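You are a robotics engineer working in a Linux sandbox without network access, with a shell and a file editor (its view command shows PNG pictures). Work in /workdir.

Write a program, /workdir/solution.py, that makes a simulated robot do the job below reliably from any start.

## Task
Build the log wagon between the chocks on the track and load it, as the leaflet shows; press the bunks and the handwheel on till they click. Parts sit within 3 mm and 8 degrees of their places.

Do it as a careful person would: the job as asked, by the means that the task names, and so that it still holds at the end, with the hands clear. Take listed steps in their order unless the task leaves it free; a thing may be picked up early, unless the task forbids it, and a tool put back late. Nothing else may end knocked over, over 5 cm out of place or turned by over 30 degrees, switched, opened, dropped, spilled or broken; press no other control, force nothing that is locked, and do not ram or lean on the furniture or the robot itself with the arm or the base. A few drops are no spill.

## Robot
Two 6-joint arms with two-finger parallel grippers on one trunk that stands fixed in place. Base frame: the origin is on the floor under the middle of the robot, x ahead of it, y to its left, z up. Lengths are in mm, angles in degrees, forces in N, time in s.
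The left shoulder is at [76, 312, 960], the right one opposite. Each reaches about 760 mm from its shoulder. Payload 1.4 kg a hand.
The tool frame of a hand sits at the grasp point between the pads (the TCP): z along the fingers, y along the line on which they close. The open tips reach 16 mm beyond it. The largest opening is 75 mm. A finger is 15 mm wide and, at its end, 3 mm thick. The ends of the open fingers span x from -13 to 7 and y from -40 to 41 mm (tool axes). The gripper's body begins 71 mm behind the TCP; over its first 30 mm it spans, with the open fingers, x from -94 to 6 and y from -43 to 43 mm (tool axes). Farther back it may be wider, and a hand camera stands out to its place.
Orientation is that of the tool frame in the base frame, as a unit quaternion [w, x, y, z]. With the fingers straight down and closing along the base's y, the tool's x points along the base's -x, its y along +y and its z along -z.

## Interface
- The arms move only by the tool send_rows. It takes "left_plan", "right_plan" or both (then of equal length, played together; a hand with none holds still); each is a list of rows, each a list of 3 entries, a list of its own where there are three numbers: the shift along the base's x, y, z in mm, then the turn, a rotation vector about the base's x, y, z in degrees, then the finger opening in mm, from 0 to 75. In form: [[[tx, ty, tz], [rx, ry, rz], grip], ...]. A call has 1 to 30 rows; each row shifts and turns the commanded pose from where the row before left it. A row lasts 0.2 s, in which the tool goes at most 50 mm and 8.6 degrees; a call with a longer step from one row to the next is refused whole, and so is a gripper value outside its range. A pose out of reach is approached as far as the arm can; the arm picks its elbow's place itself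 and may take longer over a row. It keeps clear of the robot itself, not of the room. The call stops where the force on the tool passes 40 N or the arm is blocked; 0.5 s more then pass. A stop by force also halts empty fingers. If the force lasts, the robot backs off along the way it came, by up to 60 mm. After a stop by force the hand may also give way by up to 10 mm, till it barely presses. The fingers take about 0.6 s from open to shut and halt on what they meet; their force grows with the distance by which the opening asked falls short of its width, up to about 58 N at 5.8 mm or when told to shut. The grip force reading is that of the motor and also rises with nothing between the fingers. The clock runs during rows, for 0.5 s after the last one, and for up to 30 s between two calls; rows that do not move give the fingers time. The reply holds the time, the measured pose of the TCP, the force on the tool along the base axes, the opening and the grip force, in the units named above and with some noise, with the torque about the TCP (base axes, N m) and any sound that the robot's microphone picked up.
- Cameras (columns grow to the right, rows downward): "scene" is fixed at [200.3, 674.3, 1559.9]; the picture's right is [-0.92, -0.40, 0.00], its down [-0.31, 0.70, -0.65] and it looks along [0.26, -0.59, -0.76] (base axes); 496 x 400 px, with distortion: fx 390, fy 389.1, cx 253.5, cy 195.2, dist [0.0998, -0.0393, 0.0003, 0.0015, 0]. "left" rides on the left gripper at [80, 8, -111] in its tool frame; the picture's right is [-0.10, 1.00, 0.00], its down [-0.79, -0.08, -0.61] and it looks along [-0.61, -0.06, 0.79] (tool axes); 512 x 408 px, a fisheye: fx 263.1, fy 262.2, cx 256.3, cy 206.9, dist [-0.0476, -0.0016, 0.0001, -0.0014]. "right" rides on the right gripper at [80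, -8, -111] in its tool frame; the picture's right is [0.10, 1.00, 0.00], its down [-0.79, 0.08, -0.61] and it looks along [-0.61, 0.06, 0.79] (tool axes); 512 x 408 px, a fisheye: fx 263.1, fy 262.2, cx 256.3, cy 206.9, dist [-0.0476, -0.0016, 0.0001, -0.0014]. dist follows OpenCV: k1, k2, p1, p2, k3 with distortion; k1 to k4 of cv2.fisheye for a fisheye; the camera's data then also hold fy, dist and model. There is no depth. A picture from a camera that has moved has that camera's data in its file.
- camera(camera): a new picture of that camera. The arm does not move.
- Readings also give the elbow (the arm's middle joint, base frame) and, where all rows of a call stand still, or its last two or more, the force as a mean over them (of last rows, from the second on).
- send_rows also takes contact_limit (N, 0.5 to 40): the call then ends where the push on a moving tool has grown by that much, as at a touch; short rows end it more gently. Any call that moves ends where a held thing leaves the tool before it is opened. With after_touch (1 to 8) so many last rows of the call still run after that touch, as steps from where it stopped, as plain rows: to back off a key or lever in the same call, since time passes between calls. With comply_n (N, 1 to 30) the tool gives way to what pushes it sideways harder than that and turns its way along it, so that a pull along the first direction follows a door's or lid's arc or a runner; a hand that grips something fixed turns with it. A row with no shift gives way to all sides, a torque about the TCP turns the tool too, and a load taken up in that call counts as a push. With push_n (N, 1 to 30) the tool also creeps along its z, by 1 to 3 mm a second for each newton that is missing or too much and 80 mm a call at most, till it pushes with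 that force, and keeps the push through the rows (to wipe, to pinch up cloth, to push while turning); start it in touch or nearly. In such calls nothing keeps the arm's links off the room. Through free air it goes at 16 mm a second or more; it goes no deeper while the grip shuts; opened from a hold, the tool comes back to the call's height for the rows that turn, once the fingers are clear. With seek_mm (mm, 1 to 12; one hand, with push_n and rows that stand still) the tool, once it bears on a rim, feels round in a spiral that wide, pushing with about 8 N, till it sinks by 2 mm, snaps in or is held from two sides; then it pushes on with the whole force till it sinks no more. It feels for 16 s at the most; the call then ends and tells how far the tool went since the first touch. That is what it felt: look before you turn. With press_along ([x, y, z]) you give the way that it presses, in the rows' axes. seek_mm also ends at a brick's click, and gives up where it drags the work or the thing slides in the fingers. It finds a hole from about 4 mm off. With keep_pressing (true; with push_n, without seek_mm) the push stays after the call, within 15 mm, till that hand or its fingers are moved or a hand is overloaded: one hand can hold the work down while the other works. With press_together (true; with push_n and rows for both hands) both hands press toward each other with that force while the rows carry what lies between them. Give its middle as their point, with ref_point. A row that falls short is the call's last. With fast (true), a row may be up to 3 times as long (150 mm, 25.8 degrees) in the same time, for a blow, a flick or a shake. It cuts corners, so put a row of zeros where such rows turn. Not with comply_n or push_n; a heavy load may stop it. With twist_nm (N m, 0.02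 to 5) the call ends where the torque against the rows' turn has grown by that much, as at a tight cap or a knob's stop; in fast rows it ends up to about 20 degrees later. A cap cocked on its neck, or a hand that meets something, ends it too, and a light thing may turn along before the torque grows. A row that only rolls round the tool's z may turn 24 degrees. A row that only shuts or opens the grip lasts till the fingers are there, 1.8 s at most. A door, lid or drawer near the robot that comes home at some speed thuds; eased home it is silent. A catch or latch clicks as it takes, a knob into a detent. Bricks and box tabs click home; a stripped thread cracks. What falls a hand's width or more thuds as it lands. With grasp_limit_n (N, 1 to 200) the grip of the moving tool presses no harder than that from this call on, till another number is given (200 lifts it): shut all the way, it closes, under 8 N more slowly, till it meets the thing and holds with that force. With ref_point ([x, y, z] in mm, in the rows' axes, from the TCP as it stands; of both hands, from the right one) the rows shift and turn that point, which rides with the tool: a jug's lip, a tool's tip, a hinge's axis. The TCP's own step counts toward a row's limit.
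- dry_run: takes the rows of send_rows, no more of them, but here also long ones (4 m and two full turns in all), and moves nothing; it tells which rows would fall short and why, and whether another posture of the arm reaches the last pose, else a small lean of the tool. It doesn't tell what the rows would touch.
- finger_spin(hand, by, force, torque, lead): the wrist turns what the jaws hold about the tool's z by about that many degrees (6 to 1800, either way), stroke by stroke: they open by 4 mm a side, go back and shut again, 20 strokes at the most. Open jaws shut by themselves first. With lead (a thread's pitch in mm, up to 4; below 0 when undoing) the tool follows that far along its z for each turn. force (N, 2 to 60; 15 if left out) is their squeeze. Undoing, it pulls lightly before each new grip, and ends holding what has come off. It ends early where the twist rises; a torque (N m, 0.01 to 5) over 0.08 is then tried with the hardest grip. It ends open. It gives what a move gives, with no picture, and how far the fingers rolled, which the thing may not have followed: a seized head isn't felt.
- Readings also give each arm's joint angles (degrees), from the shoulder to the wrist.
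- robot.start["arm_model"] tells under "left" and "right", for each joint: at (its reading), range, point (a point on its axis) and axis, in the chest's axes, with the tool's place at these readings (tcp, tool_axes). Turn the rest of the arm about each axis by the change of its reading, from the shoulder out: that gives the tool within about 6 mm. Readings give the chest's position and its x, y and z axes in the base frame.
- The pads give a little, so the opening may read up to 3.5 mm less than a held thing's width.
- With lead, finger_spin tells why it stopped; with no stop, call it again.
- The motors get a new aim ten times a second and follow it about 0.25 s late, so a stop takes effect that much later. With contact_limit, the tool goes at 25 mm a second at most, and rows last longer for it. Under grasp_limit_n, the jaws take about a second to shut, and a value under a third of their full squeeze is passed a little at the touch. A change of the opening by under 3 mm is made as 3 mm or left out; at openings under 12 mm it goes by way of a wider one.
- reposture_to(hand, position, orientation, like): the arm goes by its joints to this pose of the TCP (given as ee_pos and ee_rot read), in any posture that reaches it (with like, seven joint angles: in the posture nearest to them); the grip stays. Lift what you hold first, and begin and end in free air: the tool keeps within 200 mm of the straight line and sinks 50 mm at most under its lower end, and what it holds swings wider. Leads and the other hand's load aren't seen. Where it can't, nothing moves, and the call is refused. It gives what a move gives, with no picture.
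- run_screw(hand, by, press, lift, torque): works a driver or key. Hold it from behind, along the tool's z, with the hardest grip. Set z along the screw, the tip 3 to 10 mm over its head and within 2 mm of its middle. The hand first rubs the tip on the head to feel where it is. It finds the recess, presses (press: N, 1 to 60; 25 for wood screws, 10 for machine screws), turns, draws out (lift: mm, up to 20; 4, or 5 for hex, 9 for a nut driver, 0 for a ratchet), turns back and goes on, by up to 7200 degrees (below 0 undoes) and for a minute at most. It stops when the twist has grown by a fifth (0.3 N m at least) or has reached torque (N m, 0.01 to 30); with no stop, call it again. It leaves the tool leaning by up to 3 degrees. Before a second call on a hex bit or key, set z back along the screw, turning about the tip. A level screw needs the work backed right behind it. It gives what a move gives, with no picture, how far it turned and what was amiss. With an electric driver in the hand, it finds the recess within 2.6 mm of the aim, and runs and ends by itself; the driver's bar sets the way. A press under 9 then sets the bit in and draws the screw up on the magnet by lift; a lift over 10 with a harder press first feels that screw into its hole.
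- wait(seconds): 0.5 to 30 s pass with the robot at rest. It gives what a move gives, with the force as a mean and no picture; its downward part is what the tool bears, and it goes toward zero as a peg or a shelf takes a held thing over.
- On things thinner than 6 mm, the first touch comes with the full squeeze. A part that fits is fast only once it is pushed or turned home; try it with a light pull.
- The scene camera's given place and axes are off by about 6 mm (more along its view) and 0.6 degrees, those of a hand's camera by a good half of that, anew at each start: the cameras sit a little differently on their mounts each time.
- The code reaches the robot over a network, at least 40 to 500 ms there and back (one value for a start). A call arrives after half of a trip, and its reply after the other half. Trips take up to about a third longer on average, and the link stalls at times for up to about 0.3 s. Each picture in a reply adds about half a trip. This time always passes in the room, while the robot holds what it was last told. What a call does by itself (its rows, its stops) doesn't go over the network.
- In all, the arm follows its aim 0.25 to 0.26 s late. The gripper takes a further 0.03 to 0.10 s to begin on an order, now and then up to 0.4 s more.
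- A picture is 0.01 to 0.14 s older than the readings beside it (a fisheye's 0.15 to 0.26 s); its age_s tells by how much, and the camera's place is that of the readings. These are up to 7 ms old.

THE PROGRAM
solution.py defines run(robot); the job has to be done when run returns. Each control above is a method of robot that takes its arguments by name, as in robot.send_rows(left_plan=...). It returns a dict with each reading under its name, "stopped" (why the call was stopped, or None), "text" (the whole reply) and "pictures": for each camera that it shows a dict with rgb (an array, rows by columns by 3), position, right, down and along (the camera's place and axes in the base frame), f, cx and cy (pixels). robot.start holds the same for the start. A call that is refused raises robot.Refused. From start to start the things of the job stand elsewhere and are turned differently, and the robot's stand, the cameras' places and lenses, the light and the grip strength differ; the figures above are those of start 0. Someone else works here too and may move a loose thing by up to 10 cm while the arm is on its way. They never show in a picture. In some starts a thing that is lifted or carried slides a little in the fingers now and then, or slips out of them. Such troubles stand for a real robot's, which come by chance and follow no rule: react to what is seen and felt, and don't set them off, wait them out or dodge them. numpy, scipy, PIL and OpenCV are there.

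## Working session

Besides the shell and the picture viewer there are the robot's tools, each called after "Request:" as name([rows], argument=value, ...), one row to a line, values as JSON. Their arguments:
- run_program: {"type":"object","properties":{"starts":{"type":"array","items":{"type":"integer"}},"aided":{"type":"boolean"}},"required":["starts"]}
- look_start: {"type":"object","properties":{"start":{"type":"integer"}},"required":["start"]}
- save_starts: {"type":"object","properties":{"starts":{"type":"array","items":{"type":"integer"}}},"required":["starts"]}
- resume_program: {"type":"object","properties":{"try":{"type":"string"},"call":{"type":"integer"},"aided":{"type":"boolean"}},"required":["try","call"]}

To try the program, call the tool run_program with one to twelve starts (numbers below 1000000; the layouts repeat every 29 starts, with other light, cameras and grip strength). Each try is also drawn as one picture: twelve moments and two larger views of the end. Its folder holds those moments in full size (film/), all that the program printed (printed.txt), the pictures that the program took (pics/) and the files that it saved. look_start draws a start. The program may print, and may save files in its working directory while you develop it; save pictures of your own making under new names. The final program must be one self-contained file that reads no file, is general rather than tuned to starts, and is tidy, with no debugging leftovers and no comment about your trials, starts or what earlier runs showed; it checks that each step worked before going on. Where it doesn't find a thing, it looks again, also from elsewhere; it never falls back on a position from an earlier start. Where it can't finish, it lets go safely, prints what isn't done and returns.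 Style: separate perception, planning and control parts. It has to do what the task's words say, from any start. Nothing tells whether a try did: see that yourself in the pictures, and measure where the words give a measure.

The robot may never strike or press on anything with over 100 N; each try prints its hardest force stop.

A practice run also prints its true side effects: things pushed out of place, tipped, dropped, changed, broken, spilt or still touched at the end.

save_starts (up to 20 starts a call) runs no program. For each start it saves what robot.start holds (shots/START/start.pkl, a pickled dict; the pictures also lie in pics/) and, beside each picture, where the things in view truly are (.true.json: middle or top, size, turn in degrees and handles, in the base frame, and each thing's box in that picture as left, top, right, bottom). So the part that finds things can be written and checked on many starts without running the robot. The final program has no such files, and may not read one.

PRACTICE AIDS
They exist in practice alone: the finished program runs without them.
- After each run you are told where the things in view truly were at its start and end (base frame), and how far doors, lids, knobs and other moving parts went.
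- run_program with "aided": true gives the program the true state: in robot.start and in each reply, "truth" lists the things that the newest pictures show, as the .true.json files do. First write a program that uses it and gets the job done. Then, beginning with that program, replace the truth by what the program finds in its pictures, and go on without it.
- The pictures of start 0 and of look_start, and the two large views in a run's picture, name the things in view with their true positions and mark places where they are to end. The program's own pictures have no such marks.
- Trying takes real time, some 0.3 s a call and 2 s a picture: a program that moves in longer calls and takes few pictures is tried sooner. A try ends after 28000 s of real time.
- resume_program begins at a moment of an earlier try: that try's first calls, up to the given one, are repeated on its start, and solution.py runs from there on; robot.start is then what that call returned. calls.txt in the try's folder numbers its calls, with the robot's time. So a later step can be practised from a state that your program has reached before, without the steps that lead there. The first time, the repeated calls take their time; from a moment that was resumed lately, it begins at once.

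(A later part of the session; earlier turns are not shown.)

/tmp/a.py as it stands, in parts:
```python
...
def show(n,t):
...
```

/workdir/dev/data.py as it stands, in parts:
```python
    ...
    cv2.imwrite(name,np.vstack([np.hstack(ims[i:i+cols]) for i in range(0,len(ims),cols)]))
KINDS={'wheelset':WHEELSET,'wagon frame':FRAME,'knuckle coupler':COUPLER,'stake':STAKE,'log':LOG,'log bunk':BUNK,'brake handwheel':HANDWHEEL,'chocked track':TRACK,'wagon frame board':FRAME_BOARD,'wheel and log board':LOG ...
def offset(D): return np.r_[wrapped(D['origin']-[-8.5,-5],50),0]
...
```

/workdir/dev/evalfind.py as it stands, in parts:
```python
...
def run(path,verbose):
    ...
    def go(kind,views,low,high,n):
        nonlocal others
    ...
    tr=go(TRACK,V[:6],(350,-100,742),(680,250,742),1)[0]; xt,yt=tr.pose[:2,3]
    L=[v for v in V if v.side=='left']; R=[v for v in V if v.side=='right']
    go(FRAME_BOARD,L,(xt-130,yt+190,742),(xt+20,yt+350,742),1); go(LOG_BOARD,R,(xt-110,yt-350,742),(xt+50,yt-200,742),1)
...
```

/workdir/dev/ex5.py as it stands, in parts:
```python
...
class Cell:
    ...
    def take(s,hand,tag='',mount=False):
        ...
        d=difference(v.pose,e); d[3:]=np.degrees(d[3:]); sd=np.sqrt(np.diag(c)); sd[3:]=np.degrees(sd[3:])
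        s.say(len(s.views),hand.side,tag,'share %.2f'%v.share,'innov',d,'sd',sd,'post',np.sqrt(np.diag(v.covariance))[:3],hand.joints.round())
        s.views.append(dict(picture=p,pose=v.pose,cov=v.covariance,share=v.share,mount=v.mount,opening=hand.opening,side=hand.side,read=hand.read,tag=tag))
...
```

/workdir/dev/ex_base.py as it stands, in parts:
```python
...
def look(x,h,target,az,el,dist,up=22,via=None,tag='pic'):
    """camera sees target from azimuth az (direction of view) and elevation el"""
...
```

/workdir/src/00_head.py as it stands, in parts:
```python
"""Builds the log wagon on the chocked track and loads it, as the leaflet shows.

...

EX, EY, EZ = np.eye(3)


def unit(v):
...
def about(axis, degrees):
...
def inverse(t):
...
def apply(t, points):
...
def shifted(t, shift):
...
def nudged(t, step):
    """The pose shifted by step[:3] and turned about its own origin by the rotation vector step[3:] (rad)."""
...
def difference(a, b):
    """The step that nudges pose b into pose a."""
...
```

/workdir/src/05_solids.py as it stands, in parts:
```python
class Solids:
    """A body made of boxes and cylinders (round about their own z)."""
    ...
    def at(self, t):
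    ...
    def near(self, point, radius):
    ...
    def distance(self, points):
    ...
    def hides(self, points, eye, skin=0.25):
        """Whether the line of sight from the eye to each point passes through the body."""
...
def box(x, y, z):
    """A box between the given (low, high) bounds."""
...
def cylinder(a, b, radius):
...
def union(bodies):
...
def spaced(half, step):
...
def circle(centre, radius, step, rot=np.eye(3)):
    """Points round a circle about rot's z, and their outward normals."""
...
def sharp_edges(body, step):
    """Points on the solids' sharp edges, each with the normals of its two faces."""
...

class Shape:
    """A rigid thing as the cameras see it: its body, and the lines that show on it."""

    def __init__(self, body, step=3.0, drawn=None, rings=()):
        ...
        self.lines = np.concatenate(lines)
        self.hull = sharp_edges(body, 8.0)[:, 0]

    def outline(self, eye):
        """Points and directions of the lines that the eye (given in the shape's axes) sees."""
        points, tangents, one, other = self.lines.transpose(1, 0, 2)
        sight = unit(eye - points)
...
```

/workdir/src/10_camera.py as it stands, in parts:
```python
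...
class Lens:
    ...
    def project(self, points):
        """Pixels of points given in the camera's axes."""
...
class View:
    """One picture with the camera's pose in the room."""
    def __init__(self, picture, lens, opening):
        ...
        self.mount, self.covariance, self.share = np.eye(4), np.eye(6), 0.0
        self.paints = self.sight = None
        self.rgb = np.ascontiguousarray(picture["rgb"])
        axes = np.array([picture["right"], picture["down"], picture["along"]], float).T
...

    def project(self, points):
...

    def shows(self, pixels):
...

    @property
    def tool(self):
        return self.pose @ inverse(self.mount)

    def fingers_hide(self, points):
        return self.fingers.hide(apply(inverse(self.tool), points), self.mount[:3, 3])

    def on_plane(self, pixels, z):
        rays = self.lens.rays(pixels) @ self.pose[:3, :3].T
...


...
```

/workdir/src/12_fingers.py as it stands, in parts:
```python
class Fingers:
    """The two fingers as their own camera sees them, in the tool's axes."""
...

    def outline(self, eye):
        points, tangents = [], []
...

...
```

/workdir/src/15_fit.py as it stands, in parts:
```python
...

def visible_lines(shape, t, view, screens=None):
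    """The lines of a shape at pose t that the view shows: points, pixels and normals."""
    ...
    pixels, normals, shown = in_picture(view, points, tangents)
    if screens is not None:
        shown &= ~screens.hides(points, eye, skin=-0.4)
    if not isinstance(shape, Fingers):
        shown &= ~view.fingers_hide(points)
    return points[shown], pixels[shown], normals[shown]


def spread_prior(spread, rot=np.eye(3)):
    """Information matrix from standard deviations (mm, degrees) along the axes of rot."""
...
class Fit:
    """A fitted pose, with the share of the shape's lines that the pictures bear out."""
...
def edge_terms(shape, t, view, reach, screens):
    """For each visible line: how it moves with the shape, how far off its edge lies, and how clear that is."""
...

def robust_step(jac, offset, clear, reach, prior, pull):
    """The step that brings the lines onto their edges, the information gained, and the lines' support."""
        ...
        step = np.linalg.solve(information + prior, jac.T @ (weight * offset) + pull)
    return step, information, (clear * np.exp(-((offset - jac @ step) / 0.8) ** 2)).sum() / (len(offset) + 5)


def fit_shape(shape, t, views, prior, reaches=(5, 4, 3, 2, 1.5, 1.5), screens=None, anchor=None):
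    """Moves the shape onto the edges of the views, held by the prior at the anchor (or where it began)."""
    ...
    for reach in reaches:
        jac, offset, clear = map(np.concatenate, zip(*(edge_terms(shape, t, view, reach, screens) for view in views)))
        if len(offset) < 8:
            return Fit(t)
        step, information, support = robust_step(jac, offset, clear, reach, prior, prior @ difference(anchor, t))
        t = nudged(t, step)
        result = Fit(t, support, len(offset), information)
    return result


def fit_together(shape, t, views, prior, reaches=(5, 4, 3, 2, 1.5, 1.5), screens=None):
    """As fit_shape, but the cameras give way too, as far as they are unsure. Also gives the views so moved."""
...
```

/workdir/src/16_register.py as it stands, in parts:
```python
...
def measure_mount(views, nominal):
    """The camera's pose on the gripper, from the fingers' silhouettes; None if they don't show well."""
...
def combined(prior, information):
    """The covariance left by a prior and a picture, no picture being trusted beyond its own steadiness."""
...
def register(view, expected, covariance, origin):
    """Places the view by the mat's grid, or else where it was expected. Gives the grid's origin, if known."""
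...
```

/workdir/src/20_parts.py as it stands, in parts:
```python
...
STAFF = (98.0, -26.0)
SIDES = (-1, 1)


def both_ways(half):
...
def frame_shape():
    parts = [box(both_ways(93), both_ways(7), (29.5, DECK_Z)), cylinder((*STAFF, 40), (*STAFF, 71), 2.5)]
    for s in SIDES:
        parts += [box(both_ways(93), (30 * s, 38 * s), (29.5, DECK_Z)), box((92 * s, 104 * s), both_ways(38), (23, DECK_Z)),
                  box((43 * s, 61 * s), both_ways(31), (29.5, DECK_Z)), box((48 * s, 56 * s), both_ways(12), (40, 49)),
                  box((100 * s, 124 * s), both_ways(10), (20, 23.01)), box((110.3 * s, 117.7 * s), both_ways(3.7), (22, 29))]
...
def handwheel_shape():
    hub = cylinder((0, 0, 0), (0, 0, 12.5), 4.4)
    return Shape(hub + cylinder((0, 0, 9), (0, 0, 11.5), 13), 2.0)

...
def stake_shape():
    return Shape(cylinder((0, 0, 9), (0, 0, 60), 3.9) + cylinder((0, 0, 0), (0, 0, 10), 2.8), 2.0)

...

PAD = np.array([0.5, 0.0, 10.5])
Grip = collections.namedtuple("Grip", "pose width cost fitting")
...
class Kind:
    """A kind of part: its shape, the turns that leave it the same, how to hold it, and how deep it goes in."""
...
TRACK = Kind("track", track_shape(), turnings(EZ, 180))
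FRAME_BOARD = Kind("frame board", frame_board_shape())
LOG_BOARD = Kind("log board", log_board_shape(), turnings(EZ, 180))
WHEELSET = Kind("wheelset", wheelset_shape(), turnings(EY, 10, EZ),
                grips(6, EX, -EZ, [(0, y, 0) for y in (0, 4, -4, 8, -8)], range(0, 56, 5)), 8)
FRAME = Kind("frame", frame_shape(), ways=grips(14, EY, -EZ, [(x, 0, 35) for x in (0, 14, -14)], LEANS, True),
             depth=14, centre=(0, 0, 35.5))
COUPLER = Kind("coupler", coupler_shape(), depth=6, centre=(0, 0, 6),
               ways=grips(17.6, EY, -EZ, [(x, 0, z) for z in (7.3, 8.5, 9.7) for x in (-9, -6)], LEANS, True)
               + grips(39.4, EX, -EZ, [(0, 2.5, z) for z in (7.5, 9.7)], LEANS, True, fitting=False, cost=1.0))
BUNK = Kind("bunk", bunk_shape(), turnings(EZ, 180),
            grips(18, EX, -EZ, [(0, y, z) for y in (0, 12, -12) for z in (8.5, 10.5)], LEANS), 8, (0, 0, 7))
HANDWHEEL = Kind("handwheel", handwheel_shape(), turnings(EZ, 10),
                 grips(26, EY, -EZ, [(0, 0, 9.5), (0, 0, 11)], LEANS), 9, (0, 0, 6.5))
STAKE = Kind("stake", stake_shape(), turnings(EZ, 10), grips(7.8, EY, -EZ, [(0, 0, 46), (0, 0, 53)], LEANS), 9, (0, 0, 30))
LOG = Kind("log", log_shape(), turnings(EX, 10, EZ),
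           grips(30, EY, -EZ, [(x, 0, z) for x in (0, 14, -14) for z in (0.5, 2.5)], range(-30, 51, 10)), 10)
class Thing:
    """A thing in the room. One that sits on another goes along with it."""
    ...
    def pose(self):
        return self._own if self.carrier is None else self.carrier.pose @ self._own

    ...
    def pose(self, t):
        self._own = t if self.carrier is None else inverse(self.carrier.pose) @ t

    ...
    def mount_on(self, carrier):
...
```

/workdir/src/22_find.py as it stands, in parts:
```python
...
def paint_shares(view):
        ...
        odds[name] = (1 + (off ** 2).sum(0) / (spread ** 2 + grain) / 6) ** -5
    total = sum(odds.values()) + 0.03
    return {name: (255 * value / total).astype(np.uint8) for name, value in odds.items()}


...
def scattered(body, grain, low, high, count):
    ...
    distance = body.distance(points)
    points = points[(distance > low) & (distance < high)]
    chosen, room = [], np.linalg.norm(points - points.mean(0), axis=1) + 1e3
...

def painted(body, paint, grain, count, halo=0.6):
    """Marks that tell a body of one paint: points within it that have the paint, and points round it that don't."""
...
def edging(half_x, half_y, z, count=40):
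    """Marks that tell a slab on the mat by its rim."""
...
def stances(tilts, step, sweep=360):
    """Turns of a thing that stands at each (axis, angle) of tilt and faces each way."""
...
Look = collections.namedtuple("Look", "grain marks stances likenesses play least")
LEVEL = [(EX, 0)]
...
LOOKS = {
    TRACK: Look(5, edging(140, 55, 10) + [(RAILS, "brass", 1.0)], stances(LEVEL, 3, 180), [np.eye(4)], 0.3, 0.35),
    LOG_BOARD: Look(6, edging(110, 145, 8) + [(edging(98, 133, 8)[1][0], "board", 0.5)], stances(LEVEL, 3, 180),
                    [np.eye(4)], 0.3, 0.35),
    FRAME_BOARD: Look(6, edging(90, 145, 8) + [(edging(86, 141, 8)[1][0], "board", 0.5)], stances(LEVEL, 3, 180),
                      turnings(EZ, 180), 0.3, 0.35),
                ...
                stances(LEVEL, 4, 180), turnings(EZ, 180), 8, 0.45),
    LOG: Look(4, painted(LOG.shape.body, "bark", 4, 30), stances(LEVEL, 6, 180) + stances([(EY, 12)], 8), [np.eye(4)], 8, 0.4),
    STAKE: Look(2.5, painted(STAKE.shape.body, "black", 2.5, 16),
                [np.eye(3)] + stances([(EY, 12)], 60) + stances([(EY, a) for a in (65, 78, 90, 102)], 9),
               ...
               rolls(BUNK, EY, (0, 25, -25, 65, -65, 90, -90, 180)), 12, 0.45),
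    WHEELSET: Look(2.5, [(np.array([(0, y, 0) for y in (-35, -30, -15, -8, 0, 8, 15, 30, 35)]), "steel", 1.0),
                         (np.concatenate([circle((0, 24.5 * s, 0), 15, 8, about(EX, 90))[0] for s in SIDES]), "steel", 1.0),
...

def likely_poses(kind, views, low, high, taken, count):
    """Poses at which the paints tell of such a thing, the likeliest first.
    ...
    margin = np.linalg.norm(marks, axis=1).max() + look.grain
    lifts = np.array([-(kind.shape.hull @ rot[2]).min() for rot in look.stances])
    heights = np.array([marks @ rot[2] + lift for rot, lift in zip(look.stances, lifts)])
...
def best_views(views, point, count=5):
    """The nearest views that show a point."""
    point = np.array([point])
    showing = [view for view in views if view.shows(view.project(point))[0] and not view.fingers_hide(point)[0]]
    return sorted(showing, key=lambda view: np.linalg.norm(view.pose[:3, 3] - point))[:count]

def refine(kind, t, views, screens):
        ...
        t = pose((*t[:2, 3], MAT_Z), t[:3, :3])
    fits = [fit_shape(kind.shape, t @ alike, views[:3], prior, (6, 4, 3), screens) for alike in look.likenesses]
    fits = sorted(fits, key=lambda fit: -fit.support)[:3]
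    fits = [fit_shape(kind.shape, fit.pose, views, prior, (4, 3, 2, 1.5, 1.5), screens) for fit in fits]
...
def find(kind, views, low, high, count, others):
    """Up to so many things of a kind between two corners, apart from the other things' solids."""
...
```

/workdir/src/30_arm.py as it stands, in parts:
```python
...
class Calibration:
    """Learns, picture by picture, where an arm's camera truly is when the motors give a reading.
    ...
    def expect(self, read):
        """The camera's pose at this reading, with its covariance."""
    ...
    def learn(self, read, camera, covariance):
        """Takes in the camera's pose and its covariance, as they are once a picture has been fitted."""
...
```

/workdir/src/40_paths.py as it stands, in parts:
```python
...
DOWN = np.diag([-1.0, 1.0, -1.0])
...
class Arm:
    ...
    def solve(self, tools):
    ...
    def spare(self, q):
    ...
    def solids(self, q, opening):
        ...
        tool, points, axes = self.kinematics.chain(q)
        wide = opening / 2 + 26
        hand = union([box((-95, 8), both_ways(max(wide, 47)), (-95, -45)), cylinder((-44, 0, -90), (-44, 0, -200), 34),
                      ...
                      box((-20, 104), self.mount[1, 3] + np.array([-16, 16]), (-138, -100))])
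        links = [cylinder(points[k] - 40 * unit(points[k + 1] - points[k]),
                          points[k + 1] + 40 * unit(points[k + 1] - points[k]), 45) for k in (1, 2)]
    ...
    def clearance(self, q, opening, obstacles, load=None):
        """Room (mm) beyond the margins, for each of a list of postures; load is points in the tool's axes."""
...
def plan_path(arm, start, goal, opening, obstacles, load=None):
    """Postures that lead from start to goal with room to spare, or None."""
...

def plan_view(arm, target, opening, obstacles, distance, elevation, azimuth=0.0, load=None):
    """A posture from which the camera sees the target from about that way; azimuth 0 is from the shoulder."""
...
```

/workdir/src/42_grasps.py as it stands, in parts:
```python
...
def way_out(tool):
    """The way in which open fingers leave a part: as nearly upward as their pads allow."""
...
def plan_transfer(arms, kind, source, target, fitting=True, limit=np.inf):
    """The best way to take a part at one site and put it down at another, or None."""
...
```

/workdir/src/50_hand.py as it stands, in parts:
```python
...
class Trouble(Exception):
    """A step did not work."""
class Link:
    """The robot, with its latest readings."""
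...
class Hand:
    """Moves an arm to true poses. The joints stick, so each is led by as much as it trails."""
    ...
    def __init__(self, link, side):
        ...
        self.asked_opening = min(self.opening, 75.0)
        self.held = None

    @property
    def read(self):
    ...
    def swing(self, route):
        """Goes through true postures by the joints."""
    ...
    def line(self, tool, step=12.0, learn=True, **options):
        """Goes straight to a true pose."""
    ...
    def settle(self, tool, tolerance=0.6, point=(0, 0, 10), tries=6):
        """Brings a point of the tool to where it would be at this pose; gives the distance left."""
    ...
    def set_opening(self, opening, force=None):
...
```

```bash
cd /workdir; python - <<'E'
s=open('src/15_fit.py').read()
s=s[:s.index('def fit_together')]
s+='''def adjust(priors, views, screens, reaches=(5, 4, 3, 2, 1.5, 1.5)):
    """Moves things and cameras together until the things' lines lie on the pictures' edges.

    priors tells for each thing how firmly it is held to its place on its carrier, which may be a view or
    another of the things. Gives each thing's Fit; the views get their new poses and covariances."""
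    nodes = [*views, *priors]
    part = {node: slice(6 * k, 6 * k + 6) for k, node in enumerate(nodes)}
    prior = linalg.block_diag(*(np.linalg.inv(view.covariance) for view in views), *priors.values())
    anchors = {view: view.pose for view in views} | {thing: thing.own for thing in priors}

    def motion(node, point):
        """How the unknowns move what rides with a node, as a nudge about a point."""
        matrix = np.zeros((6, len(prior)))
        while node is not None:
            if node in part:
                matrix[:, part[node]] = np.eye(6)
                matrix[:3, part[node]][:, 3:] = np.cross(point - node.pose[:3, 3], np.eye(3))
            node = getattr(node, "carrier", None)
        return matrix

    for reach in reaches:
        terms = {}
        for thing, view in itertools.product(priors, views):
            t = thing.pose
            jac, offset, clear = edge_terms(thing.kind.shape, t, view, reach, screens(thing, view))
            terms[thing, view] = jac @ (motion(thing, t[:3, 3]) - motion(view, t[:3, 3])), offset, clear
        pull = np.concatenate([difference(node.pose @ inverse(getattr(node, "own", node.pose)) @ anchors[node], node.pose)
                               for node in nodes])
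        step, information, _ = robust_step(*map(np.concatenate, zip(*terms.values())), reach, prior, prior @ pull)
        for node in nodes:
            node.pose = nudged(node.pose, step[part[node]])
    covariance = np.linalg.inv(information + prior)
    for view in views:
        own = np.linalg.inv(view.covariance)
        view.covariance = combined(own, np.linalg.inv(covariance[part[view], part[view]]) - own)
    fits = {}
    for thing in priors:
        shown = [terms[thing, view] for view in views]
        fits[thing] = Fit(thing.pose, support(*map(np.concatenate, zip(*shown)), step), sum(len(term[1]) for term in shown))
        fits[thing].each = [(round(support(*term, step), 2), len(term[1])) for term in shown]
    return fits
'''
s=s.replace('''def robust_step(''','''def support(jac, offset, clear, step):
    return (clear * np.exp(-((offset - jac @ step) / 0.8) ** 2)).sum() / (len(offset) + 5)


def robust_step(''')
s=s.replace("    return step, information, (clear * np.exp(-((offset - jac @ step) / 0.8) ** 2)).sum() / (len(offset) + 5)","    return step, information, support(jac, offset, clear, step)")
s=s.replace("step, information, support = robust_step(jac, offset, clear, reach, prior, prior @ difference(anchor, t))","step, information, share = robust_step(jac, offset, clear, reach, prior, prior @ difference(anchor, t))").replace("result = Fit(t, support, len(offset), information)","result = Fit(t, share, len(offset), information)")
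open('src/15_fit.py','w').write(s)

s=open('src/20_parts.py').read()
s=s.replace('''    for s in SIDES:
        parts += [cylinder((0, a * s, 0), (0, b * s, 0), r) for a, b, r in ((20.3, 21.2, 18), (21, 27.6, 16), (27, 29.5, 5))]
    return Shape(union(parts), 3.0)''','''    for s in SIDES:
        parts += [cylinder((0, a * s, 0), (0, b * s, 0), r) for a, b, r in ((20.3, 21.2, 18), (21, 27.6, 16))]
    return Shape(union(parts), 3.0, rings=[((0, 27.9 * s, 0), 13.2, s * EY) for s in SIDES])''')
s=s.replace('''    return Shape(hub + cylinder((0, 0, 9), (0, 0, 11.5), 13), 2.0)''','''    return Shape(hub + cylinder((0, 0, 10), (0, 0, 11.5), 12.8), 2.0, rings=[((0, 0, 11.5), 10.2, EZ)])''')
s=s.replace("cylinder((0, 0, 9), (0, 0, 60), 3.9)","cylinder((0, 0, 9), (0, 0, 60), 3.6)")
s=s.replace('''PAD = np.array''','''def leaflet_shape():
    lean = pose((-97, 0, 0), about(EY, 27.5))
    return Shape(box((0, 150), both_ways(210), (0, 297)).at(lean), 9.0, box((0, 0.8), both_ways(210), (0, 297)).at(lean))


PAD = np.array''')
s=s.replace('''FRAME_BOARD = Kind(''','''LEAFLET = Kind("leaflet", leaflet_shape(), centre=(-90, 0, 15))
FRAME_BOARD = Kind(''')
s=s.replace('''        return self._own if self.carrier is None else self.carrier.pose @ self._own''','''        return self.own if self.carrier is None else self.carrier.pose @ self.own''').replace("self._own = t if","self.own = t if")
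open('src/20_parts.py','w').write(s)

s=open('src/22_find.py').read()
a=s.index('    WHEELSET: Look('); b=s.index('def likely_poses')
s=s[:a]+'''    WHEELSET: Look(2.5, [(np.array([(0, y, 1) for y in (-35, -31, -16, -8, 0, 8, 16, 31, 35)]), "steel", 0.8),
                         (np.array([(x, 24.5 * s, 15 - abs(x) / 4) for s in SIDES for x in (-5, 0, 5)]), "steel", 0.4),
                         (np.array([(x, y, 1) for x in (-9, 9) for y in (-10, 0, 10)]), "steel", -0.8),
                         (np.array([(0, y, z) for y in (-44, 44) for z in (0, 9)] + [(0, 0, 12)]), "steel", -0.5)],
                   stances(LEVEL, 10, 180) + stances([(EX, a) for a in (12, 25)], 10)
                   + stances([(EX, a) for a in (45, 68, 85)], 18), [np.eye(4)], 12, 0.33),
}


'''+s[b:]
s=s.replace('''    LOG_BOARD: Look(''','''    LEAFLET: Look(7, edging(97, 210, 1), [about(EZ, yaw) for yaw in range(-15, 16, 3)], [np.eye(4)], 0.5, 0.25),
    LOG_BOARD: Look(''')
s=s.replace('LOG: Look(4, painted(LOG.shape.body, "bark", 4, 30)','LOG: Look(4, painted(LOG.shape.body, "dark", 4, 30)')
s=s.replace('''    total = sum(odds.values()) + 0.03
''','''    total = sum(odds.values()) + 0.03
    odds["dark"] = odds["bark"] + odds["black"]
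''')
s=s.replace('''    showing = [view for view in views if view.shows(view.project(point))[0] and not view.fingers_hide(point)[0]]
    return sorted(showing, key=lambda view: np.linalg.norm(view.pose[:3, 3] - point))[:count]''','''    showing = [view for view in views if view.shows(view.project(point))[0] and not view.fingers_hide(point)[0]]
    return sorted(showing, key=lambda view: np.linalg.norm(view.pose[:3, 3] - point) + 250 * view.doubt(point[0]))[:count]''').replace("The nearest views that show a point.","The nearest and surest views that show a point.")
s=s.replace('''    fits = [fit_shape(kind.shape, t @ alike, views[:3], prior, (6, 4, 3), screens) for alike in look.likenesses]
''','''    guesses = [t @ alike for alike in look.likenesses if kind is not STAKE or (t @ alike)[2, 2] > -0.5]
    fits = [fit_shape(kind.shape, guess, views[:3], prior, (6, 4, 3), screens) for guess in guesses]
''')
s=s.replace('''STAKE: Look(2.5, painted(STAKE.shape.body, "black", 2.5, 16)''','''STAKE: Look(2.5, painted(cylinder((0, 0, 10), (0, 0, 60), 3.6), "black", 2.5, 16)''')
s=s.replace('''    lifts = np.array([-(kind.shape.hull @ rot[2]).min() for rot in look.stances])''','''    lifts = np.array([-(kind.shape.hull @ rot[2]).min() * (look.play >= 1) for rot in look.stances])''')
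open('src/22_find.py','w').write(s)
s=open('src/10_camera.py').read()
s=s.replace('''    def fingers_hide(self''','''    def doubt(self, point):
        """How far off (mm) the view may see a point, because of its own pose's error."""
        lever = np.c_[np.eye(3), np.cross(point - self.pose[:3, 3], np.eye(3))]
        return np.sqrt(np.trace(lever @ self.covariance @ lever.T))

    def fingers_hide(self''')
open('src/10_camera.py','w').write(s)
s=open('dev/evalfind.py').read()
s=s.replace("    L=[v for v in V if v.side=='left']","    F=find(LEAFLET,V[:6],(xt+190,yt-200,742),(xt+290,yt+80,742),1,Solids()); print(path[-7:],'leaflet',[(f.pose[:3,3]-[xt,yt,0],round(f.support,2)) for f in F]); others=others+LEAFLET.shape.body.at(F[0].pose)\n    L=[v for v in V if v.side=='left']")
open('dev/evalfind.py','w').write(s)
E
python -c "
import numpy as np
r=np.array([1.,2,3]); w=np.array([.1,-.2,.5]); print(np.cross(r,np.eye(3))@w, np.cross(w,r))"
cat > dev/ef.sh <<'E'
cd /workdir; v=$1; shift; n=$#; h=$(( (n+1)/2 ))
python dev/evalfind.py $v "${@:1:h}" > /tmp/a.txt 2>&1 & python dev/evalfind.py $v "${@:h+1}" > /tmp/b.txt 2>&1; wait; cat /tmp/a.txt /tmp/b.txt
E
time bash dev/ef.sh 0 runs/010_start*
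```

```text
[-1.6  0.2  0.4] [-1.6  0.2  0.4]
_start0 leaflet [(array([234.33, -37.06, 743.49]), np.float64(0.79))]
_start0 log board   0.4s  BAD[4.1 0 s0.51/0.66 p0.60] fp s0.55 p0.31
_start0 log         0.8s  BAD[8.2 14 s0.52/0.59 p0.42] [0.2 0 s0.53/0.52 p0.43] [0.6 0 s0.59/0.59 p0.49] fp s0.23 p0.41
_start1 leaflet [(array([234.77, -47.06, 743.24]), np.float64(0.88))]
_start1 stake       1.6s  BAD[7.7 6 s0.76/0.70 p0.66] BAD[1.9 9 s0.52/0.73 p0.47] BAD[2.4 0 s0.86/0.70 p0.49] [1.1 1 s0.78/0.66 p0.58] fp s0.30 p0.47
_start1 bunk        1.8s  BAD[12.0 166 s0.65/0.61 p0.56] BAD[14.0 180 s0.80/0.82 p0.66] fp s0.45 p0.42
start10 leaflet [(array([243.04, -39.14, 743.16]), np.float64(0.82))]
start11 leaflet [(array([240.16, -91.26, 742.1 ]), np.float64(0.64))]
start11 stake       1.7s  BAD[2.1 0 s0.83/0.70 p0.38] [1.4 1 s0.79/0.64 p0.48] BAD[2.1 1 s0.82/0.62 p0.46] [1.8 1 s0.79/0.63 p0.49] fp s0.33 p0.35
start11 coupler     2.2s  [0.5 1 s0.67/0.66 p0.47] BAD[322.8 112 s0.67/0.63 p0.47] fp s0.34 p0.21
start11 bunk        1.6s  BAD[13.8 180 s0.84/0.84 p0.66] [1.1 1 s0.77/0.75 p0.64] fp s0.38 p0.47
start11 wheelset    3.6s  BAD[2.9 1 s0.48/0.49 p0.93] [1.7 1 s0.49/0.49 p0.98] fp s0.24 p0.43
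_start2 leaflet [(array([ 239.23, -120.1 ,  743.16]), np.float64(0.83))]
_start2 log board   0.4s  BAD[5.6 0 s0.60/0.64 p0.59] fp s0.49 p0.39
_start2 stake       1.6s  BAD[5.1 11 s0.72/0.65 p0.41] BAD[5.5 5 s0.79/0.64 p0.42] BAD[34.0 6 s0.79/0.59 p0.42] BAD[71.1 5 s0.79/0.62 p0.42] fp s0.29 p0.42
_start2 handwheel   0.7s  BAD[20.7 176 s0.52/0.59 p0.69] fp 
_start2 bunk        1.3s  BAD[13.2 179 s0.74/0.67 p0.61] [1.0 2 s0.76/0.57 p0.64] fp s0.51 p0.53
_start3 leaflet [(array([246.1 , -68.56, 742.11]), np.float64(0.84))]
_start3 coupler     2.0s  [0.1 1 s0.74/0.71 p0.51] BAD[219.8 96 s0.74/0.65 p0.51] fp s0.60 p0.29
_start4 leaflet [(array([237.38, -35.95, 743.04]), np.float64(0.88))]
_start4 stake       1.6s  [0.7 2 s0.71/0.74 p0.64] BAD[2.1 1 s0.75/0.72 p0.70] [1.6 0 s0.81/0.69 p0.52] [0.3 0 s0.75/0.69 p0.55] fp s0.39 p0.26
_start5 leaflet [(array([242.67, -35.9 , 743.34]), np.float64(0.88))]
_start5 stake       1.7s  BAD[2.9 0 s0.84/0.67 p0.63] BAD[2.2 1 s0.83/0.65 p0.47] BAD[2.2 0 s0.83/0.63 p0.47] BAD[37.8 1 s0.83/0.57 p0.47] fp s0.35 p0.43
_start5 wheelset    3.7s  BAD[91.9 71 s0.57/0.48 p0.75] [0.2 0 s0.57/0.55 p0.75] fp s0.25 p0.58
_start6 leaflet [(array([237.96, -36.33, 743.02]), np.float64(0.86))]
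_start6 stake       2.0s  MISSING MISSING MISSING MISSING fp s0.31 p0.42
_start6 coupler     2.1s  [1.0 1 s0.64/0.58 p0.41] BAD[45.5 1 s0.64/0.59 p0.41] fp s0.30 p0.31
_start6 handwheel   0.8s  BAD[1.7 7 s0.55/0.42 p0.66] fp 
_start7 leaflet [(array([ 243.61, -106.86,  743.23]), np.float64(0.82))]
_start7 stake       1.7s  [1.4 0 s0.81/0.72 p0.50] [1.5 0 s0.82/0.75 p0.46] BAD[36.8 0 s0.78/0.73 p0.41] [1.2 1 s0.78/0.72 p0.41] fp s0.34 p0.47
_start7 coupler     2.1s  [0.2 0 s0.76/0.73 p0.44] BAD[226.0 40 s0.76/0.69 p0.44] fp s0.32 p0.24
_start7 handwheel   0.9s  BAD[21.6 178 s0.62/0.62 p0.38] fp 
_start8 leaflet [(array([239.84, -36.4 , 742.24]), np.float64(0.83))]
_start8 stake       1.6s  BAD[36.9 0 s0.84/0.66 p0.50] BAD[2.2 0 s0.84/0.74 p0.50] BAD[2.1 0 s0.86/0.72 p0.53] [1.5 0 s0.80/0.69 p0.48] fp s0.31 p0.48
_start9 leaflet [(array([ 228.92, -103.18,  742.22]), np.float64(0.79))]
_start9 stake       1.8s  BAD[2.0 2 s0.79/0.72 p0.68] BAD[2.1 0 s0.83/0.75 p0.54] [1.8 0 s0.84/0.74 p0.43] [1.4 0 s0.79/0.71 p0.53] fp s0.31 p0.46
_start9 handwheel   0.9s  BAD[20.8 178 s0.64/0.62 p0.52] fp 
real	1m29.194s
user	2m52.093s
sys	0m3.418s
```

```bash
cd /workdir; head -5 runs/010_start4/calls.txt | cut -c1-200; tail -2 runs/010_start4/calls.txt | cut -c1-200
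python - <<'E'
s=open('src/12_fingers.py').read()
s=s.replace('''    def outline(self, eye):''','''    @property
    def body(self):
        levels = (16, 11, 4, -4, -12, -20, -27, -35, -42, -52, -62)
        return union(box((np.interp((a + b) / 2, self.Z, self.BACK), self.FRONT),
                         side * (self.opening / 2 + np.array([0, np.interp((a + b) / 2, self.Z, self.THICK)])), (a, b))
                     for a, b in zip(levels, levels[1:]) for side in SIDES)

    def outline(self, eye):''')
open('src/12_fingers.py','w').write(s)
s=open('src/20_parts.py').read()
s=s.replace("SIDES = (-1, 1)\n","")
open('src/20_parts.py','w').write(s)
s=open('src/00_head.py').read()
s=s.replace("EX, EY, EZ = np.eye(3)\n","EX, EY, EZ = np.eye(3)\nSIDES = (-1, 1)\n")
open('src/00_head.py','w').write(s)
s=open('src/10_camera.py').read()
s=s.replace("        self.paints = self.sight = None\n","        self.paints, self.sight, self.screens = None, None, Solids()\n")
open('src/10_camera.py','w').write(s)
s=open('src/40_paths.py').read()
a=s.index("        wide = opening / 2 + 26"); b=s.index("        links = [cylinder(points[k] - 40")
s=s[:a]+'''        hand = union([Fingers(opening).body, box((-95, 8), both_ways(max(opening / 2 + 26, 47)), (-95, -60)),
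                      cylinder((-44, 0, -90), (-44, 0, -200), 34),
                      box((-20, 104), self.mount[1, 3] + np.array([-16, 16]), (-138, -100))])
'''+s[b:]
a=s.index("def plan_view")
s=s[:a]+'''def plan_view(arm, target, opening, obstacles, distance, elevation, azimuths=(0,), screens=None, across=None):
    """A posture from which the camera sees the target from about one of those ways; azimuth 0 is from the shoulder.

    Nothing of the screens may stand in between, and a line of sight across the given one is preferred."""
    bearing = np.degrees(np.arctan2(*(target - arm.base)[1::-1]))
    tools, costs = [], []
    asides = sorted({azimuth + aside for azimuth in azimuths for aside in (0, -20, 20, -40, 40)})
    for far, lower, aside in itertools.product((1.0, 1.2, 1.5, 1.9), (0, 10, 20, 32, -10), asides):
        heading = about(EZ, bearing + aside)
        sight = heading @ about(EY, elevation - lower) @ EX
        eye = target - far * distance * sight
        cost = 6 * (far - 1) + (lower / 16) ** 2 + (np.abs(aside - np.array(azimuths)).min() / 35) ** 2
        if screens is not None:
            cost += 12 * screens.hides(target + 9 * np.r_[np.eye(3), -np.eye(3)[:2]], eye).mean()
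        if across is not None:
            cost += 5 * (sight @ across) ** 2
        for off in (12, 22, 32):
            rot = heading @ about(EY, elevation - lower - off - np.degrees(np.arcsin(arm.mount[2, 2]))) @ DOWN
            tools.append(pose(eye - rot @ arm.mount[:3, 3], rot))
            costs.append(cost + ((off - 22) / 16) ** 2)
    q = arm.solve(np.array(tools))
    order = np.argsort(costs)
    order = order[(arm.spare(q[order]) > 8) & (q[order, 2] < 140)]
    for batch in np.array_split(order, len(order) // 12 + 1) if len(order) else ():
        roomy = batch[arm.clearance(q[batch], opening, obstacles) > 12]
        if len(roomy):
            return q[roomy[0]]
    return None
'''
open('src/40_paths.py','w').write(s)
E
cat > src/24_scene.py <<'E'
# ======================================================================================================
# Perception: what is known of the room
# ======================================================================================================

LANDMARKS = (TRACK, FRAME_BOARD, LOG_BOARD, LEAFLET)
FIXED = (0.15, 0.15, 0.15, 0.05, 0.05, 0.05)
RESTING = (3, 3, 0.7, 1.5, 1.5, 6)
SEATED = (1.0, 1.0, 0.5, 0.5, 0.5, 1.0)
IN_HAND = (2, 0.5, 2, 1.5, 5, 1.5)


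class Scene:
    """The things, the latest views of them, and the parts of the room that the arms keep out of."""

    def __init__(self):
        self.things, self.views, self.origin = [], collections.deque(maxlen=20), None
        self.room = box((150, 1500), (-900, 900), (600, 850)) + box((570, 1500), (-300, 330), (600, 1050))

    def of(self, *kinds):
        return [thing for thing in self.things if thing.kind in kinds]

    def solids(self, *but):
        return union(thing.solids for thing in self.things if thing not in but)

    def screens(self, thing):
        return self.solids(thing).near(thing.centre, 240)

    def adjust(self, priors, views):
        """Fits the things and the views together, with the help of the landmarks that the views show."""
        landmarks = [thing for thing in self.of(*LANDMARKS)
                     if min(thing.solids.distance(np.array([view.pose[:3, 3] for view in views]))) < 260]
        priors = {thing: spread_prior(FIXED) for thing in landmarks} | priors
        screens = {thing: self.screens(thing) for thing in priors}
        return adjust(priors, views, lambda thing, view: screens[thing] + view.screens) if priors else {}

    def follow(self, thing, views, spread, axes):
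        """Fits a thing near where it was, trying round about where it doesn't show there. Gives the fit."""
        prior, screens, first = spread_prior(spread, axes), self.screens(thing), thing.pose
        best = fit_shape(thing.kind.shape, first, views, prior, screens=screens)
        if best.support < LOOKS[thing.kind].least + 0.15:
            for a, b in itertools.product(np.argsort(spread[:3])[1:], (-2, -1, 1, 2)):
                guess = shifted(first, 1.5 * b * spread[a] * axes[:, a])
                fit = fit_shape(thing.kind.shape, guess, views, prior / 4, screens=screens)
                best = fit if fit.support > best.support + 0.04 else best
        return best
E
sed -i 's/edge_terms(shape, t, view, reach, screens) for view in views)))/edge_terms(shape, t, view, reach, screens) for view in views)))/' src/15_fit.py
python - <<'E'
s=open('/workdir/src/15_fit.py').read()
s=s.replace('''    if screens is not None:
        shown &= ~screens.hides(points, eye, skin=-0.4)
    if not isinstance(shape, Fingers):
        shown &= ~view.fingers_hide(points)
''','''    if not isinstance(shape, Fingers):
        shown &= ~view.fingers_hide(points)
        shown[shown] = ~(view.screens + screens).hides(points[shown], eye, skin=-0.4)
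''').replace("def visible_lines(shape, t, view, screens=None)","def visible_lines(shape, t, view, screens=Solids())").replace("screens=None, anchor=None","screens=Solids(), anchor=None").replace("screens(thing, view)","screens[thing]")
open('/workdir/src/15_fit.py','w').write(s)
s=open('/workdir/src/24_scene.py').read()
s=s.replace('''        screens = {thing: self.screens(thing) for thing in priors}
        return adjust(priors, views, lambda thing, view: screens[thing] + view.screens) if priors else {}''','''        return adjust(priors, views, {thing: self.screens(thing) for thing in priors}) if priors else {}''')
open('/workdir/src/24_scene.py','w').write(s)
E
cat > src/60_worker.py <<'E'
# ======================================================================================================
# Control: looking and moving with both arms
# ======================================================================================================

class Lost(Trouble):
    """A thing is not where it was."""

    def __init__(self, thing):
        super().__init__(f"the {thing.kind.name} is not where it was")
        self.thing = thing


class Worker:
    """Both hands, in the scene that they see."""

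    def __init__(self, robot):
        self.link, self.scene = Link(robot), Scene()
        self.left, self.right = self.hands = [Hand(self.link, side) for side in ("left", "right")]

    def other(self, hand):
        return self.right if hand is self.left else self.left

    def obstacles(self, hand, *but):
        return self.scene.room + self.scene.solids(hand.held, *but) + self.other(hand).solids

    def snap(self, hand):
        """A new picture, placed by the mat's grid."""
        picture = self.link.call("camera", camera=hand.side)["pictures"][hand.side]
        view = View(picture, hand.lens, hand.opening)
        view.read, view.screens = view.pose @ inverse(hand.nominal_mount), self.other(hand).solids
        if not hand.mount_known:
            mount = measure_mount([view], hand.nominal_mount)
            if mount is not None:
                hand.calibration.mount, hand.mount_known = mount, True
        view.mount = hand.calibration.mount
        self.scene.origin = register(view, *hand.calibration.expect(view.read), self.scene.origin)
        self.scene.views.append(view)
        return view

    def look(self, hands, spreads=None):
        """Takes a picture with each hand and fits the given things anew. Gives those that didn't show."""
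        views = {hand: self.snap(hand) for hand in hands}
        shots = list(views.values())
        for hand, view in views.items():
            if hand.held:
                hand.held.carrier, hand.held.own = view, inverse(view.mount) @ hand.held.own
        if min(view.share for view in shots) < 0.8 or not spreads:
            self.scene.adjust({}, shots)
        priors, missing = {}, []
        for thing, spread in (spreads or {}).items():
            axes = thing.carrier.tool[:3, :3] if thing.carrier in shots else np.eye(3)
            fit = self.scene.follow(thing, shots, spread, axes)
            if fit.support > LOOKS[thing.kind].least - 0.1:
                thing.pose, priors[thing] = fit.pose, spread_prior(spread, axes)
            else:
                missing.append(thing)
        self.fits = self.scene.adjust(priors, shots) if priors else {}
        for hand, view in views.items():
            hand.calibration.learn(view.read, view.pose, view.covariance)
            if hand.held:
                hand.held.carrier, hand.held.own = hand, view.mount @ hand.held.own
        return missing

    def see(self, hands, spreads):
        """As look, but each of the things has to show."""
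        for thing in self.look(hands, spreads):
            raise Lost(thing)

    def go(self, hand, posture):
        route = plan_path(hand.arm, hand.posture, posture, hand.opening, self.obstacles(hand), hand.load)
        if route is None:
            raise Trouble(f"no free way for the {hand.side} arm")
        if not hand.swing(route):
            raise Trouble(f"the {hand.side} arm was stopped on its way")

    def park(self, hand):
        posture = np.array([-25.0 if hand is self.left else 25.0, 5, 104, 60, 90, 0])
        if np.abs(hand.posture - posture).max() > 6:
            self.go(hand, posture)

    def face(self, hand, target, distance, elevation, azimuths=(0,), extra=Solids(), **sight):
        """Brings the hand's camera to see a point; tells whether it could."""
        obstacles = self.obstacles(hand) + extra
        posture = plan_view(hand.arm, np.array(target, float), hand.opening, obstacles, distance, elevation, azimuths, **sight)
        if posture is not None:
            self.go(hand, posture)
        return posture is not None

    def take(self, hand, thing, hold, force=200):
        """Grasps a thing and lifts it clear."""
        grip = inverse(thing.pose) @ hold.tool

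        def tool_at(height):
            tool = thing.pose @ grip
            return shifted(tool, way_out(tool) * height)

        hand.set_opening(hold.opening)
        self.go(hand, hand.arm.solve(tool_at(HOVER)))
        self.see([hand], {thing: RESTING})
        hand.line(tool_at(14))
        hand.settle(tool_at(14), 0.8)
        hand.line(tool_at(0))
        self.see([hand], {thing: RESTING})
        hand.settle(tool_at(0), 0.8)
        opening = hand.set_opening(0, force)
        if not -4.5 < opening - hold.grip.width < 2.5:
            raise Trouble(f"the fingers shut to {opening:.0f} mm on the {thing.kind.name}")
        thing.mount_on(hand)
        thing.own[1, 3] -= apply(thing.own, apply(grip, PAD))[1]
        hand.held = thing
        hand.line(shifted(hand.tool, (thing.kind.depth + 16) * EZ), learn=False)
        self.see([hand], {thing: IN_HAND})
E
python - <<'E'
s=open('/workdir/src/50_hand.py').read()
s=s.replace('''        self.held = None

''','''        self.held, self.carrier = None, None
        picture = link.reading["pictures"][side]
        self.lens, self.mount_known = Lens(picture), False
        self.nominal_mount = self.calibration.mount = inverse(self.read) @ View(picture, self.lens, self.opening).pose

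''')
s=s.replace('''    @property
    def posture(self):''','''    pose = tool

    @property
    def solids(self):
        return self.arm.solids(self.posture, self.opening)

    @property
    def load(self):
        return None if self.held is None else apply(self.held.own, self.held.kind.shape.skin)

    @property
    def posture(self):''')
open('/workdir/src/50_hand.py','w').write(s)
s=open('/workdir/src/05_solids.py').read()
s=s.replace('''        self.hull = sharp_edges(body, 8.0)[:, 0]
''','''        self.hull = sharp_edges(body, 8.0)[:, 0]
        shafts = [t[:3, 3] + np.outer(spaced(half[2], 10), t[:3, 2]) + side * half[0] * t[:3, k]
                  for t, half in zip(body.poses[body.round], body.halves[body.round]) for k in (0, 1) for side in SIDES]
        self.skin = thinned(np.concatenate([self.hull, *shafts]), 90)
''').replace('''class Shape:''','''def thinned(points, count):
    """So many of the points, spread evenly."""
    chosen, room = [], np.linalg.norm(points - points.mean(0), axis=1) + 1e3
    for _ in range(min(count, len(points))):
        chosen.append(points[room.argmax()])
        room = np.minimum(room, np.linalg.norm(points - chosen[-1], axis=1))
    return np.array(chosen)


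class Shape:''')
open('/workdir/src/05_solids.py','w').write(s)
s=open('/workdir/src/22_find.py').read()
a=s.index("    points = points[(distance > low)"); b=s.index("def painted")
s=s[:a]+"    return thinned(points[(distance > low) & (distance < high)], count)\n\n\n"+s[b:]
open('/workdir/src/22_find.py','w').write(s)
E
cat > dev/dbg.py <<'E'
# ---- development harness ----
import pickle, time, os, re, traceback
np.set_printoptions(precision=2, suppress=True, linewidth=200)
cv2.setNumThreads(1)
class DBG:
    n=0; f=None; truth={}; t0=time.process_time(); shot=0; robot=None
def say(*a):
    if DBG.f is None: DBG.f=open('log.txt','w')
    print('[%d %.0fs]'%(DBG.n,time.process_time()-DBG.t0),*a,file=DBG.f,flush=True)
_call=Link.call
def call(self,name,**a):
    DBG.n+=1
    r=_call(self,name,**a)
    if r.get('truth'): DBG.last_truth=r['truth']
    for t in r.get('truth',[]): DBG.truth[(t['name'],tuple(t['centre']))]=t
    txt=r['text']; extra=[l for l in txt.split('\n') if not re.match(r'(time_s|left_|right_|chest|$)',l)]
    if name!='camera' and (r.get('stopped') or len(extra)>DBG.__dict__.get('quiet',1)): say('   >>',name,{k:v for k,v in a.items() if 'plan' not in k},r.get('stopped'),' / '.join(extra)[:400])
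    return r
Link.call=call
def dd(a,b):
    d=difference(a,b); d[3:]=np.degrees(d[3:]); return d
def overlay(v,things,scene,centre,name,half=80,sc=3):
    u=np.round(v.project(centre)).astype(int); u=np.clip(u,half-20,[511-half+20,407-half+20])
    im=cv2.warpAffine(v.rgb[:,:,::-1],np.array([[-sc,0,sc*(u[0]+half)],[0,-sc,sc*(u[1]+half)]],float),(2*half*sc,2*half*sc),flags=cv2.INTER_CUBIC)
    im=(255*(im/255.)**0.7).astype(np.uint8)
    for t,col in zip(things,[(0,0,255),(255,255,0),(0,255,255),(255,0,255)]*3):
        for q in (u+half-visible_lines(t.kind.shape,t.pose,v,scene.screens(t))[1])*sc: cv2.circle(im,tuple(np.round(q*16).astype(int)),14,col,-1,cv2.LINE_AA,4)
    cv2.putText(im,name,(5,18),0,0.55,(0,255,255),2); os.makedirs('o',exist_ok=True); cv2.imwrite('o/'+name+'.jpg',im,[1,88])
_look=Worker.look
def look(self,hands,spreads=None):
    before={t:t.pose for t in spreads or {}}; own={t:t.own for t in before}; tools=[h.tool for h in hands]
    missing=_look(self,hands,spreads); views=list(self.scene.views)[-len(hands):]
    for k,(h,v,t) in enumerate(zip(hands,views,tools)):
        name='%03d'%(DBG.n-len(hands)+1+k)
        say('  look',name,h.side,'share %.2f'%v.share,'innov',dd(h.tool,t),'doubt %.2f'%v.doubt(h.tool[:3,3]))
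        if spreads: overlay(v,list(spreads),self.scene,list(spreads)[0].centre,name)
        if DBG.__dict__.get('keep',True):
            os.makedirs('w',exist_ok=True)
            pickle.dump(dict(rgb=v.rgb,side=h.side,pose=v.pose,cov=v.covariance,share=v.share,mount=v.mount,opening=v.fingers.opening,screens=(v.screens.poses,v.screens.halves,v.screens.round),things=[(t.kind.name,t.pose,t is h.held) for t in self.scene.things]),open('w/'+name+'.pkl','wb'))
    for t in before:
        f=self.fits.get(t)
        say('     ',t.kind.name,'MISSING' if t in missing else f.each,'own moved',dd(t.own,own[t]),'at',t.pose[:3,3])
    return missing
Worker.look=look
class _P(pickle.Pickler):
    def persistent_id(s,o):
        if isinstance(o,Kind): return ('kind',o.name)
        if isinstance(o,type) and globals().get(o.__name__) is o: return ('class',o.__name__)
        if o is DBG.robot: return ('robot','')
class _U(pickle.Unpickler):
    def persistent_load(s,p):
        if p[0]=='kind': return [k for k in globals().values() if isinstance(k,Kind) and k.name==p[1]][0]
        return globals()[p[1]] if p[0]=='class' else DBG.robot
def checkpoint(w,name):
    views=w.scene.views; w.scene.views=collections.deque(maxlen=views.maxlen); reading=w.link.reading; w.link.reading={k:v for k,v in reading.items() if k!='pictures'}
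    with open('cp_%s.pkl'%name,'wb') as f: _P(f).dump((w,DBG.n,DBG.truth))
    w.scene.views=views; w.link.reading=reading; say('== checkpoint',name,'call',DBG.n)
def restore(robot,path):
    DBG.robot=robot; w,DBG.n,DBG.truth=_U(open(path,'rb')).load(); return w
def save_lens(robot):
    if 'left' in robot.start.get('pictures',{}): pickle.dump(robot.start['pictures'],open('lens.pkl','wb'))
NAMES={'wheelset':WHEELSET,'wagon frame':FRAME,'knuckle coupler':COUPLER,'stake':STAKE,'log':LOG,'log bunk':BUNK,'brake handwheel':HANDWHEEL,'chocked track':TRACK,'wagon frame board':FRAME_BOARD,'wheel and log board':LOG_BOARD}
E
cat > dev/ex6.py <<'E'
def survey(w):
    L,R=w.hands; S=w.scene
    for hand,spots in((L,[(390,200,0,5),(400,90,-15,10),(430,330,10,25)]),(R,[(390,-130,10,5),(400,-20,20,10),(420,-260,0,20)])):
        if hand is R:
            k=Calibration.ORIGIN; R.calibration.state[k]=L.calibration.state[k]; R.calibration.covariance[k,k]=L.calibration.covariance[k,k]+np.eye(3)
        for x,y,yaw,lean in spots:
            w.go(hand,hand.arm.solve(pose((x,y,900),about(EZ,yaw)@about(EY,-lean)@DOWN))); w.look([hand])
        w.park(hand)
    def add(kind,low,high,n):
        F=find(kind,list(S.views),low,high,n,S.solids()); S.things+=[Thing(kind,f.pose) for f in F]; say(kind.name,[(f.pose[:3,3],round(f.support,2)) for f in F])
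    add(TRACK,(350,-100,742),(680,250,742),1); xt,yt=S.things[0].pose[:2,3]
    add(LEAFLET,(xt+190,yt-200,742),(xt+290,yt+80,742),1)
    S.room=box((150,1500),(-900,900),(600,830))
    for hand,spots in((L,[(-110,260,70,0),(-110,260,55,-50),(10,260,70,0),(170,260,60,0),(0,0,65,0)]),(R,[(-150,-190,70,0),(-150,-310,70,0),(-150,-250,55,55),(-150,-250,55,-55),(30,-280,65,0)])):
        for dx,dy,el,az in spots:
            if w.face(hand,(xt+dx,yt+dy,750.),250,el,(az,)): w.look([hand])
        w.park(hand)
    add(FRAME_BOARD,(xt-130,yt+190,742),(xt+20,yt+350,742),1); add(LOG_BOARD,(xt-110,yt-350,742),(xt+50,yt-200,742),1)
    add(FRAME,(xt-160,yt+180,742),(xt+60,yt+430,752),1); add(LOG,(xt-150,yt-400,742),(xt+200,yt-150,752),3)
    add(STAKE,(xt-240,yt+140,742),(xt+60,yt+330,755),4)
    add(COUPLER,(xt-240,yt+130,742),(xt+290,yt+430,752),2); add(HANDWHEEL,(xt-240,yt+130,742),(xt+290,yt+430,752),1)
    add(BUNK,(xt-240,yt-490,742),(xt+60,yt-90,754),2); add(WHEELSET,(xt-240,yt-490,742),(xt+60,yt-90,754),2)
    S.room=box((xt-240,1500),(-1200,1200),(600,742))
def run(robot):
    DBG.robot=robot; save_lens(robot); w=Worker(robot); S=w.scene
    try:
        survey(w); checkpoint(w,'survey')
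        track=S.of(TRACK)[0]
        th=S.of(WHEELSET)[0]; goal=track.pose@pose((52,0,42))
        hand=w.right; ob=S.room+S.solids(th)
        tr=plan_transfer([hand.arm],WHEELSET,Site(th.pose,ob,8),Site(goal,ob,4)); say(tr.cost,tr.take.opening,tr.take.tool,tr.put.tool)
        w.take(hand,th,tr.take); say('held',th.own,hand.opening); checkpoint(w,'held')
    except Exception: say(traceback.format_exc())
E
dev/mk.sh dev/dbg.py dev/ex6.py
```

```text
1 1.6 s send_rows
2 1.8 s camera
3 3.7 s send_rows
4 4.0 s camera
5 6.9 s send_rows
37 58.6 s camera
38 61.9 s send_rows
1856 solution.py
```

Request:
run_program(starts=[4])

```text
start 4: the program ran to its end; ended at 94 s after 48 calls; force stops 0; side effects: wa wheels is still touched; picture: runs/011_start4/film.png
truly, at the start (base frame, mm): wheelset middle [292.0, -56.0, 764.0], turned 33.0 degrees; wheelset middle [310.0, -160.0, 768.0], turned -88.0 degrees; wagon frame middle [401.0, 402.0, 785.0], turned -5.0 degrees; knuckle coupler middle [426.0, 312.0, 756.0], turned -95.0 degrees; knuckle coupler middle [490.0, 286.0, 756.0], turned -42.0 degrees; stake middle [272.0, 325.0, 783.0], turned -95.0 degrees; stake middle [309.0, 321.0, 783.0], turned -95.0 degrees; stake middle [346.0, 318.0, 783.0], turned -95.0 degrees; stake middle [383.0, 315.0, 783.0], turned -95.0 degrees; log middle [506.0, -169.0, 765.0], turned -88.0 degrees; log middle [450.0, -170.0, 765.0], turned -88.0 degrees; log middle [394.0, -172.0, 765.0], turned -88.0 degrees; log bunk middle [272.0, -230.0, 757.0], turned 98.0 degrees; log bunk middle [313.0, -292.0, 755.0], turned 78.0 degrees; brake handwheel middle [627.0, 332.0, 748.0], turned -155.0 degrees; chocked track middle [435.0, 100.0, 758.0], turned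 -90.0 degrees
truly, at the end (base frame, mm): wheelset middle [290.0, -57.0, 788.0], turned 33.0 degrees; wheelset middle [310.0, -160.0, 768.0], turned -88.0 degrees; wagon frame middle [401.0, 402.0, 785.0], turned -5.0 degrees; knuckle coupler middle [426.0, 312.0, 756.0], turned -95.0 degrees; knuckle coupler middle [490.0, 286.0, 756.0], turned -42.0 degrees; stake middle [272.0, 325.0, 783.0], turned -95.0 degrees; stake middle [309.0, 321.0, 783.0], turned -95.0 degrees; stake middle [346.0, 318.0, 783.0], turned -95.0 degrees; stake middle [383.0, 315.0, 783.0], turned -95.0 degrees; log middle [506.0, -169.0, 765.0], turned -88.0 degrees; log middle [450.0, -170.0, 765.0], turned -88.0 degrees; log middle [394.0, -172.0, 765.0], turned -88.0 degrees; log bunk middle [272.0, -230.0, 757.0], turned 98.0 degrees; log bunk middle [313.0, -292.0, 755.0], turned 78.0 degrees; brake handwheel middle [627.0, 332.0, 748.0], turned -155.0 degrees; wheel and log board middle [392.0, -172.0, 748.0], turned -88.0 degrees
```

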